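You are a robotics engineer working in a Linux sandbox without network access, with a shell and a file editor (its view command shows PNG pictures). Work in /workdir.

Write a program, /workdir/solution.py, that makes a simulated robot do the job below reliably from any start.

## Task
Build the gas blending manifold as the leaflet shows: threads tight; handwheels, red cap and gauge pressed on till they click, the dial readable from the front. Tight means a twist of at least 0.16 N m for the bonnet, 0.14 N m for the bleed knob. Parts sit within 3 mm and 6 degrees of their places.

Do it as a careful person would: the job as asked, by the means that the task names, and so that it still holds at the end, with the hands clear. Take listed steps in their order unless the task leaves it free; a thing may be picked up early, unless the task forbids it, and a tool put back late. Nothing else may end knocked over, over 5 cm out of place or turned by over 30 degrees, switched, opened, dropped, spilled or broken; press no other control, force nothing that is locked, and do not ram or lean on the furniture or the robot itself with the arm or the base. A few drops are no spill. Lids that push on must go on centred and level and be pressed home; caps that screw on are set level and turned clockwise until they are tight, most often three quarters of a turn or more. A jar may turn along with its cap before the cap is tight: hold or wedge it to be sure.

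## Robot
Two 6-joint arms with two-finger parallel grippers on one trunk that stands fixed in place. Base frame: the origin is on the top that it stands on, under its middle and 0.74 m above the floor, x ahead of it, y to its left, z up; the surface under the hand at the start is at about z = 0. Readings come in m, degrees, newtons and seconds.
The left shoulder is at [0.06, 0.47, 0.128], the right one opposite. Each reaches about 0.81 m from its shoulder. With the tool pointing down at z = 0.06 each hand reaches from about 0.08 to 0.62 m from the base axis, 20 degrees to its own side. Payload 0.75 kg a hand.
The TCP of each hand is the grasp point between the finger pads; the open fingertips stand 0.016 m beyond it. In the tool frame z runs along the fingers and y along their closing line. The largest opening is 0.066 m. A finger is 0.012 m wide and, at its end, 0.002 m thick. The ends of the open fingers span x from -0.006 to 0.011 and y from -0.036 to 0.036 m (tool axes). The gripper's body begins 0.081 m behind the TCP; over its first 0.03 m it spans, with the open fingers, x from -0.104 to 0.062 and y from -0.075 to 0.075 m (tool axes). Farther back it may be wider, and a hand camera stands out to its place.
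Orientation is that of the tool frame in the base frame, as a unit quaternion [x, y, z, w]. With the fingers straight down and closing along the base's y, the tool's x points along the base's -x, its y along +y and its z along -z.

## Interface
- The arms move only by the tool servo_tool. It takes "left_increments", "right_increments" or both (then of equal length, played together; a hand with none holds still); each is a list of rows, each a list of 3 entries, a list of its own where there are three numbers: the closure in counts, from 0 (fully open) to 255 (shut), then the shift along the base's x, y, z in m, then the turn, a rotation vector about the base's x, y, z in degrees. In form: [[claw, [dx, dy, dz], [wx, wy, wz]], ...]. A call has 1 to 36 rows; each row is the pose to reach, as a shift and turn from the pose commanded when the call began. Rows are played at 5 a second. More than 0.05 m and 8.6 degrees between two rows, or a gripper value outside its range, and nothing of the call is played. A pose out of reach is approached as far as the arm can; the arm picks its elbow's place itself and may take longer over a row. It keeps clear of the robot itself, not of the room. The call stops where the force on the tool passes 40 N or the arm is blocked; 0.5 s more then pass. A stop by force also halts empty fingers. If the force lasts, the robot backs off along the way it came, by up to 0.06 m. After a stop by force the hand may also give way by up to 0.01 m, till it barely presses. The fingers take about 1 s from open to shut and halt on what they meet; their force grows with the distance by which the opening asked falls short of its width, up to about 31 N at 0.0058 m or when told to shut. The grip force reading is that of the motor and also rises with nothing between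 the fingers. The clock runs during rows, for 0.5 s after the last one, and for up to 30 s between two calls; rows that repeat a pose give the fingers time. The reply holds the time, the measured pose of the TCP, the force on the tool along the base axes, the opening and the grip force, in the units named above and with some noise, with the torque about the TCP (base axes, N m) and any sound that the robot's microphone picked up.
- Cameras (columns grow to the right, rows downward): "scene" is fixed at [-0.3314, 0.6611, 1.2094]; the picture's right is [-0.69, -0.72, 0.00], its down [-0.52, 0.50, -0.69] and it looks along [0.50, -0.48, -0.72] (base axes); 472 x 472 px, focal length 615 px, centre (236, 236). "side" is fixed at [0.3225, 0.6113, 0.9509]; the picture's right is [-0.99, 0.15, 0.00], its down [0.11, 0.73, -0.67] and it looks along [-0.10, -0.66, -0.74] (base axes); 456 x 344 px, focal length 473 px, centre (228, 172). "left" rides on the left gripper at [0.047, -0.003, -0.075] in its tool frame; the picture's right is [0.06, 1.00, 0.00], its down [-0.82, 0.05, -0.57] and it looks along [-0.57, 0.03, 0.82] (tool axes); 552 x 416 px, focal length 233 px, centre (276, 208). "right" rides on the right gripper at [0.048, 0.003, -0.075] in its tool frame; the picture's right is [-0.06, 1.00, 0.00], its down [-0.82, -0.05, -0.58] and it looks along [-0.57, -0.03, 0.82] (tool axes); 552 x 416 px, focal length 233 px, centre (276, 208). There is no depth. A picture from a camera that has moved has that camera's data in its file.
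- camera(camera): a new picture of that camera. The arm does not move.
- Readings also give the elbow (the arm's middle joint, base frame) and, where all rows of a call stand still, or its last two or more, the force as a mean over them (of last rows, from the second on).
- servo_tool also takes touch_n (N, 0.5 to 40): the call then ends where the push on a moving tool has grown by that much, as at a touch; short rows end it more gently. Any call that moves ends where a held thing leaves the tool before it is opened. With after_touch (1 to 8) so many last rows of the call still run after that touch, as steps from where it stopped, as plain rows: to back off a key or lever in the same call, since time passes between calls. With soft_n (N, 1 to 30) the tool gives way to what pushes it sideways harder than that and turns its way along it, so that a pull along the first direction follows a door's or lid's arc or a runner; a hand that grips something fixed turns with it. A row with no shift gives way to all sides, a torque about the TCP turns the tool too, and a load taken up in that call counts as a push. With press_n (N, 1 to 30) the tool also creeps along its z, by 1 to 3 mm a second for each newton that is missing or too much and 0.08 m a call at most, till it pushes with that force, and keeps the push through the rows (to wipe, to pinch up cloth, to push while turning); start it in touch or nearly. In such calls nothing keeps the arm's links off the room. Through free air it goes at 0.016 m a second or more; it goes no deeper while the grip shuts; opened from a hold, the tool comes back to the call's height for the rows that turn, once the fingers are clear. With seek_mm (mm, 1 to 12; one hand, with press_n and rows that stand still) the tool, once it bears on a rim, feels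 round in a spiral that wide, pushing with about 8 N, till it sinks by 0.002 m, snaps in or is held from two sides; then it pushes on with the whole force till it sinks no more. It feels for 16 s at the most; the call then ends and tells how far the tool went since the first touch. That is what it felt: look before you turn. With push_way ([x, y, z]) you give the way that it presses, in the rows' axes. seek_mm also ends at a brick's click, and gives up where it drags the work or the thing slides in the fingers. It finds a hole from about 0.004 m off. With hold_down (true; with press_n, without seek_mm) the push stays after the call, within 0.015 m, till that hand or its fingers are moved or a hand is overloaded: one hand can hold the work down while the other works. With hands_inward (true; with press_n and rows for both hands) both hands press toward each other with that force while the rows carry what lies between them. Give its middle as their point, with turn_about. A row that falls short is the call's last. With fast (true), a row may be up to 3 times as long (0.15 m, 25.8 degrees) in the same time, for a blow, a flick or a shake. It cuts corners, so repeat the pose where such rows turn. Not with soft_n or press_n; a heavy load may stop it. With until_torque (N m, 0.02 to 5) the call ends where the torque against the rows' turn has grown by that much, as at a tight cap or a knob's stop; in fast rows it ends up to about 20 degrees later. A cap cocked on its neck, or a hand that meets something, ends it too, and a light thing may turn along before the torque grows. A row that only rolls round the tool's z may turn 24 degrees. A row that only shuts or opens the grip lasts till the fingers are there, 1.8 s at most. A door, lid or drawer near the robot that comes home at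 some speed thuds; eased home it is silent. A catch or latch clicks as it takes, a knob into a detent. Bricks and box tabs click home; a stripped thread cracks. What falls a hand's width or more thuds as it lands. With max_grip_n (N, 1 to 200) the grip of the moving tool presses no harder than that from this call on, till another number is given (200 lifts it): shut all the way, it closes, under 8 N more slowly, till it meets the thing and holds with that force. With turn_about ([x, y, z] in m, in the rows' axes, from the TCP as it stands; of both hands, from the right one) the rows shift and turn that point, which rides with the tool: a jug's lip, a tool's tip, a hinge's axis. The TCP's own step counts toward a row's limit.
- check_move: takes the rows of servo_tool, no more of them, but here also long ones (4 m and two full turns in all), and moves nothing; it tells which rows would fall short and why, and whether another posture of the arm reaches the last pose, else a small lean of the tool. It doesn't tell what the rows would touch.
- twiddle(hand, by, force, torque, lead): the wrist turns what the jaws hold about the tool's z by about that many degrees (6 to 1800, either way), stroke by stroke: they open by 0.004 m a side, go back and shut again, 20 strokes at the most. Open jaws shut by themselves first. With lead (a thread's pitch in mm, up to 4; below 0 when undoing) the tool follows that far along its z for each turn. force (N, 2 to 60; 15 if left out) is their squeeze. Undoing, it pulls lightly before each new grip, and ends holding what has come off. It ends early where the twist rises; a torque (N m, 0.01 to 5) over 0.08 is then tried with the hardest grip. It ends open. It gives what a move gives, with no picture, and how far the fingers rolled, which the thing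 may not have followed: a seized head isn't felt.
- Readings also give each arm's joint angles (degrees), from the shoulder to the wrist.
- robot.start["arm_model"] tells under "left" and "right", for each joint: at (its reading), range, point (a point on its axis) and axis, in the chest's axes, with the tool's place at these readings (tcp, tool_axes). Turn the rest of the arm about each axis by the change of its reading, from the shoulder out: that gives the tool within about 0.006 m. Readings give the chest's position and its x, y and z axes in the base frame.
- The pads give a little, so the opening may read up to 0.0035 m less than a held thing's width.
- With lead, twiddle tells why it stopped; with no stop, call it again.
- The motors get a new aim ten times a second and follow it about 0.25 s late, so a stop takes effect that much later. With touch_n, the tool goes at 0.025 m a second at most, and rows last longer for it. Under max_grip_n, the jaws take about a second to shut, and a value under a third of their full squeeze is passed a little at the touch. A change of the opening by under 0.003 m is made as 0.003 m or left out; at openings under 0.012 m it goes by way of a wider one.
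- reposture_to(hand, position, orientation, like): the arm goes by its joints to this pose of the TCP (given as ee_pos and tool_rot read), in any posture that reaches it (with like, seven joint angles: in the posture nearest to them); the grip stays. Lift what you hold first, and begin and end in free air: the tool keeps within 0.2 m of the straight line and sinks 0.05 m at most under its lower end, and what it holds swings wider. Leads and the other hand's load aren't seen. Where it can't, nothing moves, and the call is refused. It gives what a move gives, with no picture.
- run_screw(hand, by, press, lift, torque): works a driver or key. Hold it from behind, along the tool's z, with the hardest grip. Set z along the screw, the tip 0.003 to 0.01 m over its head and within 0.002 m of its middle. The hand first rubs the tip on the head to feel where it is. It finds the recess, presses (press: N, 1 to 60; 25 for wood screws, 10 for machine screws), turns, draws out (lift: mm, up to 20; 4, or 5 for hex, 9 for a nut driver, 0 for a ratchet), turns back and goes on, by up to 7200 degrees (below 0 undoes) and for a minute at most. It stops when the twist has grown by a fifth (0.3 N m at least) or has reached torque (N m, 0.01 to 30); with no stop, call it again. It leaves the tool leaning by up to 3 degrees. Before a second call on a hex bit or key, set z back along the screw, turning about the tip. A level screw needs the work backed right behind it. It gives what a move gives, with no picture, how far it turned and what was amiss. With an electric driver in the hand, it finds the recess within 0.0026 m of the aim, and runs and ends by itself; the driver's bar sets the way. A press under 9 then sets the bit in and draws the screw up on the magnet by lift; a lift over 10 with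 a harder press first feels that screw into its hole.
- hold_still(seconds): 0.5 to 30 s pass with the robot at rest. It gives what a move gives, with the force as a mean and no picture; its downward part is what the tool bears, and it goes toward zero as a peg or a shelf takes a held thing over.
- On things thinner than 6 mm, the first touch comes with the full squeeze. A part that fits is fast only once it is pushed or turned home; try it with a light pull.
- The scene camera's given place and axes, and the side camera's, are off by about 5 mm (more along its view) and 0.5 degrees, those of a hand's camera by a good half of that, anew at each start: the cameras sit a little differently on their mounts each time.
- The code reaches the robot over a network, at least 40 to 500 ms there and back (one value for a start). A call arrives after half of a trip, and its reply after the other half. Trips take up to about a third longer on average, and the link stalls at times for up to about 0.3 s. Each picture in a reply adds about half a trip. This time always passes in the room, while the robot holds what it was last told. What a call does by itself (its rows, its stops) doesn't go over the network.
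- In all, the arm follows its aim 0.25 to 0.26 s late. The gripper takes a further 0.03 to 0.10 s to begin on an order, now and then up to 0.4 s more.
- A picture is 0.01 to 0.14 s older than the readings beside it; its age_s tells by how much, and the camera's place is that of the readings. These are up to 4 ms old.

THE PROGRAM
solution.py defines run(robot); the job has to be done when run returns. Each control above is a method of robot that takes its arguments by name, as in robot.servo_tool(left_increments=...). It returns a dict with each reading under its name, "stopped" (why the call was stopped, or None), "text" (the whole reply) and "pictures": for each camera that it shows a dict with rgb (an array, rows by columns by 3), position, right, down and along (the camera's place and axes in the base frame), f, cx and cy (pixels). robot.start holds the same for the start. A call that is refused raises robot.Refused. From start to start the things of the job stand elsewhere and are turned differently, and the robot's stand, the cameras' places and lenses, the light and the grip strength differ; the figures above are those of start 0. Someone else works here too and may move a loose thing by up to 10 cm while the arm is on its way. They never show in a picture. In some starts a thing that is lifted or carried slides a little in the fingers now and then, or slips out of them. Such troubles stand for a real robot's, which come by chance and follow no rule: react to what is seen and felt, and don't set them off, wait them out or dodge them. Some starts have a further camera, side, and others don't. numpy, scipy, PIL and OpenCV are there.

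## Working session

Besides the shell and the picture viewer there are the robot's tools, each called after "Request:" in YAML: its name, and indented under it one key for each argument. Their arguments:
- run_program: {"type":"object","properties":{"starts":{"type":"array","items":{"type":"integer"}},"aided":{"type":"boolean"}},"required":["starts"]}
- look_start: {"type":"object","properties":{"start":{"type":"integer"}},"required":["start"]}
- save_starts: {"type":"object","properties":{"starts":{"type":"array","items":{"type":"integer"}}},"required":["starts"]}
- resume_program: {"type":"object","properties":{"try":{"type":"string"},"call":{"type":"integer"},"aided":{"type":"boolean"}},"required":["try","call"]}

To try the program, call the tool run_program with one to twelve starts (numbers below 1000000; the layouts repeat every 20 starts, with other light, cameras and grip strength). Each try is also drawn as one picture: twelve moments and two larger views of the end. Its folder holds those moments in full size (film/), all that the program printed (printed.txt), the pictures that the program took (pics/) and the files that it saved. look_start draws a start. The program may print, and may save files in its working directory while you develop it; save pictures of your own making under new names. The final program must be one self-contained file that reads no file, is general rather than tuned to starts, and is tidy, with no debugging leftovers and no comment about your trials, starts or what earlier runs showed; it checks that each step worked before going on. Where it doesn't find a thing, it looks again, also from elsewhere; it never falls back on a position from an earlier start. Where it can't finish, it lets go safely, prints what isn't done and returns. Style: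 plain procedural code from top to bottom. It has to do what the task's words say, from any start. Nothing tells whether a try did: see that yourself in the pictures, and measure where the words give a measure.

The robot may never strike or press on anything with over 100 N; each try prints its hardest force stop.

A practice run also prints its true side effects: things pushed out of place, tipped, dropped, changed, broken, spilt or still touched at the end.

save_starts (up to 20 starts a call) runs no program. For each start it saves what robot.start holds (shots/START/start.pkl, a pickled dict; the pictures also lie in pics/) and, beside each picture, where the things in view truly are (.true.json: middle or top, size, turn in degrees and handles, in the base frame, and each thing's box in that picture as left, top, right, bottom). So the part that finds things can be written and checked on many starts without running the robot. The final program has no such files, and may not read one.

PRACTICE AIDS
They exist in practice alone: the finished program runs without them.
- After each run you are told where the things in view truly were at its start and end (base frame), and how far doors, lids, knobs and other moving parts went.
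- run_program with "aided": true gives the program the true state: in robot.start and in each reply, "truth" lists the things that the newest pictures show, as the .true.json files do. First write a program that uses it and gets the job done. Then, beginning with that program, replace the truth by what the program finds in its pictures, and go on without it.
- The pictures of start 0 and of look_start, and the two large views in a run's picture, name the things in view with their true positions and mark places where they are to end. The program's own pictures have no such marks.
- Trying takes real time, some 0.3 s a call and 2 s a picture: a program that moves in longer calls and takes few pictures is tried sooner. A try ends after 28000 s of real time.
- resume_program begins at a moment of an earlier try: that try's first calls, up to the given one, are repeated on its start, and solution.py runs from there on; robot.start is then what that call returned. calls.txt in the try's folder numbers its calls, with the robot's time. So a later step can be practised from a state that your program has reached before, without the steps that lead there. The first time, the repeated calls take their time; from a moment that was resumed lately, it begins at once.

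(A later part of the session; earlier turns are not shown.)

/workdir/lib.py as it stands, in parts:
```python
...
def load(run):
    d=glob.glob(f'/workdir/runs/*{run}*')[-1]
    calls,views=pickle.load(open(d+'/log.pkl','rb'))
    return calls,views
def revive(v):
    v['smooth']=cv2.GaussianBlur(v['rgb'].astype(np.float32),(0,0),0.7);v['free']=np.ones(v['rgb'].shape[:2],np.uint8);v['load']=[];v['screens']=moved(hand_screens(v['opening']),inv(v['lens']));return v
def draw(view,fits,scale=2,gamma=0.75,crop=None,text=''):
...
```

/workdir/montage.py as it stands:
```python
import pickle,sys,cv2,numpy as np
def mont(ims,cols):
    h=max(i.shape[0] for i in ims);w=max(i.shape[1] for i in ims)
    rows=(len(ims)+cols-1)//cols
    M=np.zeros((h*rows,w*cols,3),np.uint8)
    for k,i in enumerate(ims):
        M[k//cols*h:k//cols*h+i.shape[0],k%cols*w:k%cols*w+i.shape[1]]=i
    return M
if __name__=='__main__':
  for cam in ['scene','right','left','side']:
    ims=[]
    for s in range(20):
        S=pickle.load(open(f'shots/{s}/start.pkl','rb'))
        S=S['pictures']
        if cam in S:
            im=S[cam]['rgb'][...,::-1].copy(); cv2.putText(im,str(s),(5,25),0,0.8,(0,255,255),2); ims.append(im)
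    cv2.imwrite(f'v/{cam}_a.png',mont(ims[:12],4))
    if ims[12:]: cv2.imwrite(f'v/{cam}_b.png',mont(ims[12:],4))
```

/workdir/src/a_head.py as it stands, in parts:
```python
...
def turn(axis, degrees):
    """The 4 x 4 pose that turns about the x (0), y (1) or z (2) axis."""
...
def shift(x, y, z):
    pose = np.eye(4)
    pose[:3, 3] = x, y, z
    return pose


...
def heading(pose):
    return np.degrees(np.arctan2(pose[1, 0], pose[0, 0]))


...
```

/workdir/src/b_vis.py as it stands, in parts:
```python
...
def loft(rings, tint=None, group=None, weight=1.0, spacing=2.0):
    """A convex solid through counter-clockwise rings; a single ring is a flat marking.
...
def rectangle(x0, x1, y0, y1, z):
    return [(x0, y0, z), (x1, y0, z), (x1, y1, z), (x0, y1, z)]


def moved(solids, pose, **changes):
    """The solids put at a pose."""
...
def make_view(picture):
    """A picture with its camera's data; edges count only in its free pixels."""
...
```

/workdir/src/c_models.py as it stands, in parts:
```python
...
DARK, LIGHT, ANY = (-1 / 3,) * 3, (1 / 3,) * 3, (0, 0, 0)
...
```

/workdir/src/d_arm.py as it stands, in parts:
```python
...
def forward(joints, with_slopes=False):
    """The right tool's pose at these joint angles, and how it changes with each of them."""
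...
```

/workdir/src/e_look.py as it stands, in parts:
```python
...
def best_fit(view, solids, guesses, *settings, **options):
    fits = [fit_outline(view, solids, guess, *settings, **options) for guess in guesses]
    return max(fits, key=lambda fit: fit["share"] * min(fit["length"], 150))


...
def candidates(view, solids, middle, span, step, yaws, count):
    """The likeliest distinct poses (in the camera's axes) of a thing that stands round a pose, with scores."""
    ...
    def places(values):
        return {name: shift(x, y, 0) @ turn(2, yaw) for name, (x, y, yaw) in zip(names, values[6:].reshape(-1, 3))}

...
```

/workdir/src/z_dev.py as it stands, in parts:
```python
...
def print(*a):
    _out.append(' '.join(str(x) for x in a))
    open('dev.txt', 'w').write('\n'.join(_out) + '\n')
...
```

View /workdir/v/a.png

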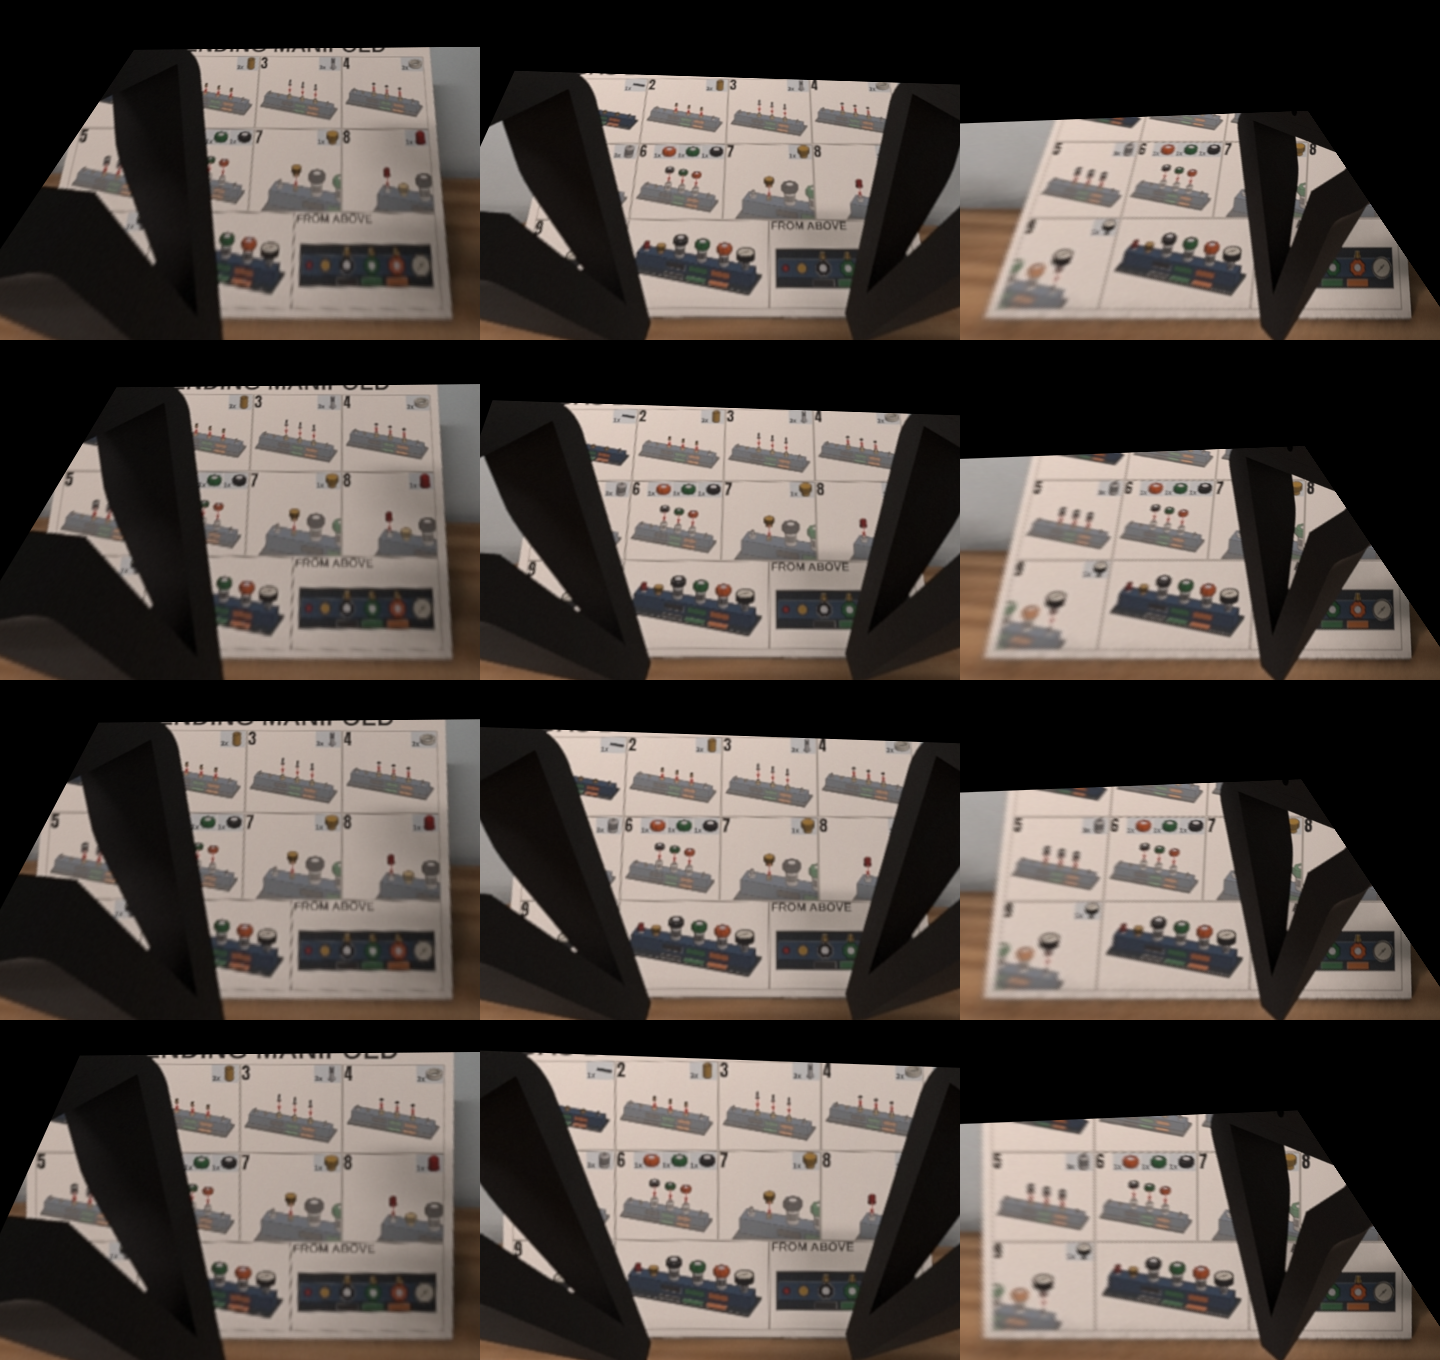

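```bash
cd /workdir && cat > t48.py <<'E'
from lib import *
import os,time
def leaflet_shape():
    return moved([loft([rectangle(0,297,-212,212,0)],ANY,weight=0.5,spacing=3),loft([rectangle(27,67,-197,-57,0.1)],DARK)],turn(1,-60))
S=leaflet_shape()
seen=set();ims=[]
for d in sorted(glob.glob('runs/02[1-8]_*'),reverse=True):
    s=int(d.split('start')[1])
    if s in seen or not os.path.exists(d+'/cp_survey.pkl'): continue
    seen.add(s)
    run=d.split('/')[1]
    calls,views=pickle.load(open(d+'/log.pkl','rb')); rig=SimpleNamespace(**pickle.load(open(d+'/cp_survey.pkl','rb')))
    out=[]
    st=pickle.load(open(f'shots/{s}/start.pkl','rb'));sv=make_view(st['pictures']['scene']);sv['camera']=sv['read'];sv['screens']=[]
    for v in [revive(views[i]) for i in (0,1,3)]+[sv]:
        if 'joints' in v: v['camera']=forward(v['joints']+rig.offsets)@rig.lens
        near=shift(rig.places['block'][0,3]+170,rig.places['block'][1,3],0)
        g=[p for _,p in candidates(v,S,near,130,6.0,np.arange(-16,17,4),5)]
        f=best_fit(v,S,g,(15,15,3,1,1,4),(10,6,4,3),v['screens'])
        p=v['camera']@f['pose']
        out.append(f"{f['share']:.2f}/{f['length']:.0f} {p[0,3]:.0f},{p[1,3]:.0f},{heading(p):.0f}")
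    print(s,' | '.join(out),flush=True)
E
python t48.py
```

```text
4 0.96/248 480,-174,3 | 0.96/128 481,-175,3 | 0.95/190 478,-174,4 | 0.91/354 481,-184,2
19 0.98/186 479,-205,0 | 0.91/105 477,-203,-1 | 0.97/178 478,-204,1 | 0.92/367 479,-219,-1
18 0.99/101 476,-292,3 | 0.97/95 478,-295,2 | 0.58/132 474,-227,3 | 0.83/316 466,-272,4
17 0.99/155 493,-246,-2 | 0.45/168 500,-162,-3 | 0.96/139 495,-236,-2 | 0.90/363 491,-244,-1
11 0.99/155 458,-195,-1 | 0.93/83 456,-196,-0 | 0.97/172 456,-196,-0 | 0.90/386 458,-203,-2
16 0.99/138 470,-239,-4 | 0.92/76 472,-241,-4 | 0.96/164 469,-238,-3 | 0.92/356 472,-249,-4
15 0.44/248 483,-156,-11 | 0.42/152 576,-325,6 | 0.37/144 456,-176,1 | 0.90/358 455,-341,-0
14 0.88/259 482,-218,-2 | 0.96/82 484,-218,-3 | 0.97/174 480,-217,-2 | 0.76/364 472,-191,-1
12 0.99/121 457,-249,0 | 0.95/139 454,-247,-0 | 0.98/150 455,-249,1 | 0.92/344 449,-264,-2
5 0.99/128 494,-272,-0 | 0.49/154 530,-139,-18 | 0.95/158 492,-270,1 | 0.89/353 484,-294,-0Traceback (most recent call last):
  File "/workdir/t48.py", line 12, in <module>
    calls,views=pickle.load(open(d+'/log.pkl','rb')); rig=SimpleNamespace(**pickle.load(open(d+'/cp_survey.pkl','rb')))
                            ~~~~^^^^^^^^^^^^^^^^^^^
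FileNotFoundError: [Errno 2] No such file or directory: 'runs/021_start8/log.pkl'
```

```bash
cd /workdir && sed -n 1,75p runs/028_start9/dev.txt | cut -c1-230; cat > t49.py <<'E'
from lib import *
calls,views=load('028_start9')
cv2.imwrite('v/a.png',mont([draw(views[i],views[i]['fits'][-1:],1.3,text=str(i)) for i in (14,15,16,17)],2))
E
python t49.py
```

```text
[12 v5] ===== gauge t 24.6
[12 v5]   chose 0 of which risk 0 at [ 384.91 -542.58  178.  ] yaw -13 lean 0 [-13.  -4. 105.   0.  80.  -0.]
[14 v6] sight manifold mat 0.84/392 [-0.12 -0.57 -0.8  -0.28 -0.06  0.04]
[14 v6]   chose 0 of which risk 0 at [ 389.6  -540.52   54.  ] yaw 90 lean 0 [ -12.    5.  118.    0.   56. -102.]
[16 v7] sight manifold mat 0.77/374 [ 0.66  1.02 -2.16  0.16  0.09  0.05]
[16 v7]   fit gauge 0.83/292 [-0.02 -0.01 -0.02  0.3   0.02  0.  ] 0
[18 v8] sight manifold mat 0.79/314 [-0.26  0.24 -1.99  0.11 -0.12  0.25]
[18 v8]   fit gauge 0.82/289 [-0.02 -0.   -0.04 -0.01  0.07 -0.  ] 0
[19 v8]    at [-0.56 -1.1   0.37  0.28  0.17  0.03]
[20] t=41.9 closed pos [ 390.03 -540.43   52.07] F [3.01, -0.71, 0.16] M [0.11, 0.19, -0.03] w 48.3 32.9 
[21 v9]   fit gauge 0.70/285 [-0.09 -0.01 -0.    0.    0.01 -0.  ] -90
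[21 v9] in hand [ 0.88  0.   -0.09 -0.    0.13  0.04] 89.9583400207124
[25 v9] SABOTAGE 35
checkpoint drop0 call 25
Mishap: dropped.
[27 v10]   chose 0 of which risk 0 at [ 403.65 -545.98  124.8 ] yaw -12 lean 0 [-12.   2. 108.  -0.  70.   0.]
[29 v11] sight manifold mat 0.74/185 [-0.36 -0.66 -1.39 -0.16 -0.09 -0.19]
[29 v11]   fit gauge 0.01/291 [-0.01 -0.07  0.    0.   -0.   -0.  ] 8
[29 v11]   chose 0 of which risk 0 at [ 378.08 -544.12  209.2 ] yaw -13 lean 0 [-13.  -6. 101.   0.  85.  -0.]
[31 v12]   spotted [(0.72, [396.0, -607.0, 18.0], 180), (0.42, [392.0, -605.0, 36.0], 56), (0.4, [393.0, -603.0, 36.0], 56), (0.4, [395.0, -606.0, 36.0], 56), (0.39, [267.0, -716.0, 28.0], 56)]
[31 v12]   chose 0 of which risk 0 at [ 409.15 -612.63   99.46] yaw -22 lean 0 [-22.   8. 105.   0.  67.  -0.]
[33 v13]   spotted [(0.9, [395.0, -607.0, 18.0], 180), (0.31, [394.0, -610.0, 36.0], 56), (0.29, [390.0, -607.0, 36.0], 56), (0.27, [393.0, -608.0, 36.0], 56), (0.27, [400.0, -618.0, 33.0], 90)]
[33 v13]   spotted [(0.93, [395.0, -607.0, 18.0], 179), (0.93, [395.0, -607.0, 18.0], 178), (0.93, [395.0, -607.0, 18.0], 178), (0.93, [395.0, -607.0, 18.0], 178), (0.78, [396.0, -607.0, 17.0], 172)]
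[33 v13]   chose 0 of which risk 0 at [ 400.97 -578.79   95.6 ] yaw -102 lean 30 [ -2.   8. 112. -32.  70. 114.]
[36 v14]   spotted [(0.67, [397.0, -605.0, 18.0], 180), (0.63, [397.0, -605.0, 18.0], 180), (0.3, [397.0, -605.0, 33.0], 90), (0.25, [395.0, -592.0, 33.0], 90), (0.24, [395.0, -595.0, 33.0], 90)]
[36 v14]   spotted [(0.8, [397.0, -606.0, 17.0], 178), (0.8, [397.0, -606.0, 17.0], 178), (0.8, [397.0, -606.0, 17.0], 178), (0.8, [397.0, -606.0, 17.0], 178), (0.4, [396.0, -607.0, 30.0], 86)]
[36 v14]   agreed [(0.86, '', 180, -109, 18), (0.86, '', 180, -110, 18), (0.86, '', 180, -28, 18), (0.8, 'P', 178, -74, 18), (0.8, 'P', 178, -113, 17), (0.8, 'P', 178, -74, 18), (0.8, 'P', 178, -74, 18)]
[36 v14]   chose 0 of which risk 0 at [ 392.38 -602.86  222.6 ] yaw -22 lean 0 [-22.  -0.  92.  -0.  89.   0.]
[39 v15] sight manifold mat 0.71/358 [-1.72 -3.08  1.4   0.    0.15  0.01]
[39 v15]   chose 41 of which risk 0 at [ 393.52 -614.01   28.5 ] yaw 75 lean 47 [ -44.   27.  106.   41.   78. -139.]
[41 v16] sight manifold mat 0.62/370 [-1.09  1.72 -3.06 -0.31 -0.11 -0.49]
[41 v16]   fit gauge 0.66/231 [-0.02 -0.14  0.    0.3   0.14  1.05] -115
[43 v17] NOT LOCATED manifold mat 0.44/337
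[43 v17]   fit gauge 0.28/265 [ -0.99  -5.15  -1.06  -0.02  -0.22 -15.6 ] 60
Mishap: the gauge is not where it was.
[46 v18]   chose 0 of which risk 0 at [ 407.01 -611.55   99.41] yaw -22 lean 0 [-22.   8. 106.   0.  67.  -0.]
[48 v19] sight manifold mat 0.79/139 [ 1.16  1.04 -0.78 -0.24 -0.01  0.54]
[48 v19]   fit gauge 0.93/326 [-0.2  -1.77  0.92 -0.61 -0.74 -7.9 ] 54
[48 v19]   chose 0 of which risk 0 at [ 390.12 -604.53  223.53] yaw -22 lean 0 [-22.  -1.  92.  -0.  89.  -0.]
[51 v20] sight manifold mat 0.83/365 [-0.08 -0.67 -0.13 -0.52  0.03 -0.28]
[51 v20]   chose 40 of which risk 0 at [ 395.67 -613.87   29.43] yaw 97 lean 47 [ -39.   34.   93.   30.   91. -146.]
[53 v21] sight manifold mat 0.69/384 [-0.48  0.85 -3.58 -0.21  0.14 -0.04]
[53 v21]   fit gauge 0.70/220 [  0.1   -0.22  -0.14   0.5    0.56 -15.4 ] -3
[55 v22] NOT LOCATED manifold mat 0.43/329
[55 v22]   fit gauge 0.26/261 [ 1.46 -7.79 -0.77 -0.71 -0.41 -0.68] 9
Mishap: the gauge is not where it was.
[58 v23]   chose 0 of which risk 0 at [ 407.4  -612.11  100.34] yaw -22 lean 0 [-22.   8. 105.  -0.  67.   0.]
[60 v24] sight manifold mat 0.76/143 [ 0.46  0.01 -0.63 -0.22 -0.    0.32]
[60 v24]   fit gauge 0.94/325 [ 0.04 -0.05  0.05 -0.36 -0.57 15.79] 19
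[60 v24]   chose 0 of which risk 0 at [ 389.71 -604.3   223.57] yaw -22 lean 0 [-22.  -1.  92.   0.  89.  -0.]
[63 v25] sight manifold mat 0.82/365 [ 0.17 -0.98  0.03 -0.54 -0.   -0.31]
[63 v25]   chose 40 of which risk 0 at [ 395.94 -614.03   29.48] yaw 98 lean 47 [ -39.   34.   93.   30.   91. -147.]
[65 v26] sight manifold mat 0.67/392 [-0.58  0.9  -3.69 -0.19  0.14 -0.04]
[65 v26]   fit gauge 0.70/215 [ 0.02 -0.12 -0.2   0.74  0.82 -7.84] 20
[67 v27] NOT LOCATED manifold mat 0.41/344
[67 v27]   fit gauge 0.25/260 [-0.74  0.04  0.43  0.87  0.03  1.67] 54
Mishap: the gauge is not where it was.
[70 v28]   chose 0 of which risk 0 at [ 407.48 -612.24  100.39] yaw -22 lean 0 [-22.   8. 105.  -0.  67.   0.]
[72 v29] sight manifold mat 0.80/147 [ 0.56  0.04 -1.44 -0.48  0.07  0.25]
[72 v29]   fit gauge 0.94/325 [-0.26  0.11  0.55  0.01 -0.02  8.25] 68
[72 v29]   chose 0 of which risk 0 at [ 389.59 -604.33  224.11] yaw -22 lean 0 [-22.  -1.  92.   0.  89.  -0.]
[75 v30] sight manifold mat 0.83/364 [ 0.27 -0.94 -0.37 -0.49  0.11 -0.16]
[75 v30]   chose 40 of which risk 0 at [ 396.8  -613.76   30.02] yaw 106 lean 47 [ -37.   36.   88.   26.   96. -150.]
[77 v31] sight manifold mat 0.66/408 [-0.37  0.82 -3.95 -0.1   0.3  -0.03]
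[77 v31]   fit gauge 0.66/225 [-0.01 -0.04 -0.42  0.63  0.38 15.64] 41
[79 v32] sight manifold mat 0.58/381 [-0.09  0.16 -3.88  0.05  0.09  0.11]
[79 v32]   fit gauge 0.65/237 [-0.21  0.76 -0.39  1.44  0.82  3.55] -1
[80 v32]    at [-1.08 -0.16  0.35 -0.97 -1.15 -0.89]
[81] t=207.7 closed pos [ 395.72 -611.61   25.88] F [-3.49, 2.16, 0.37] M [0.05, -0.04, 0.0] w 48.3 32.9 
[82 v33]   fit gauge 0.53/240 [-0.14  0.   -0.13  0.   -0.    0.  ] -126
[82 v33] in hand [ 1.4  -0.51  0.35 -0.81 -1.13 -1.05] -88.94234311521583
[83 v33]   chose 117 of which risk 0 at [ 396.73 -609.96   38.27] yaw -90 lean -43 [-39.  28.  98.  32.  85.  39.]
Mishap: the arm was stopped: stopped in row 35 (right hand): the held thing left the tool; the commanded pose is now the measured one.
[88 v34]   chose 0 of which risk 0 at [ 407.58 -612.05  100.93] yaw -22 lean 0 [-22.   8. 105.   0.  67.   0.]
[90 v35] sight manifold mat 0.76/148 [ 0.57 -0.02 -1.39 -0.45  0.03  0.08]
```

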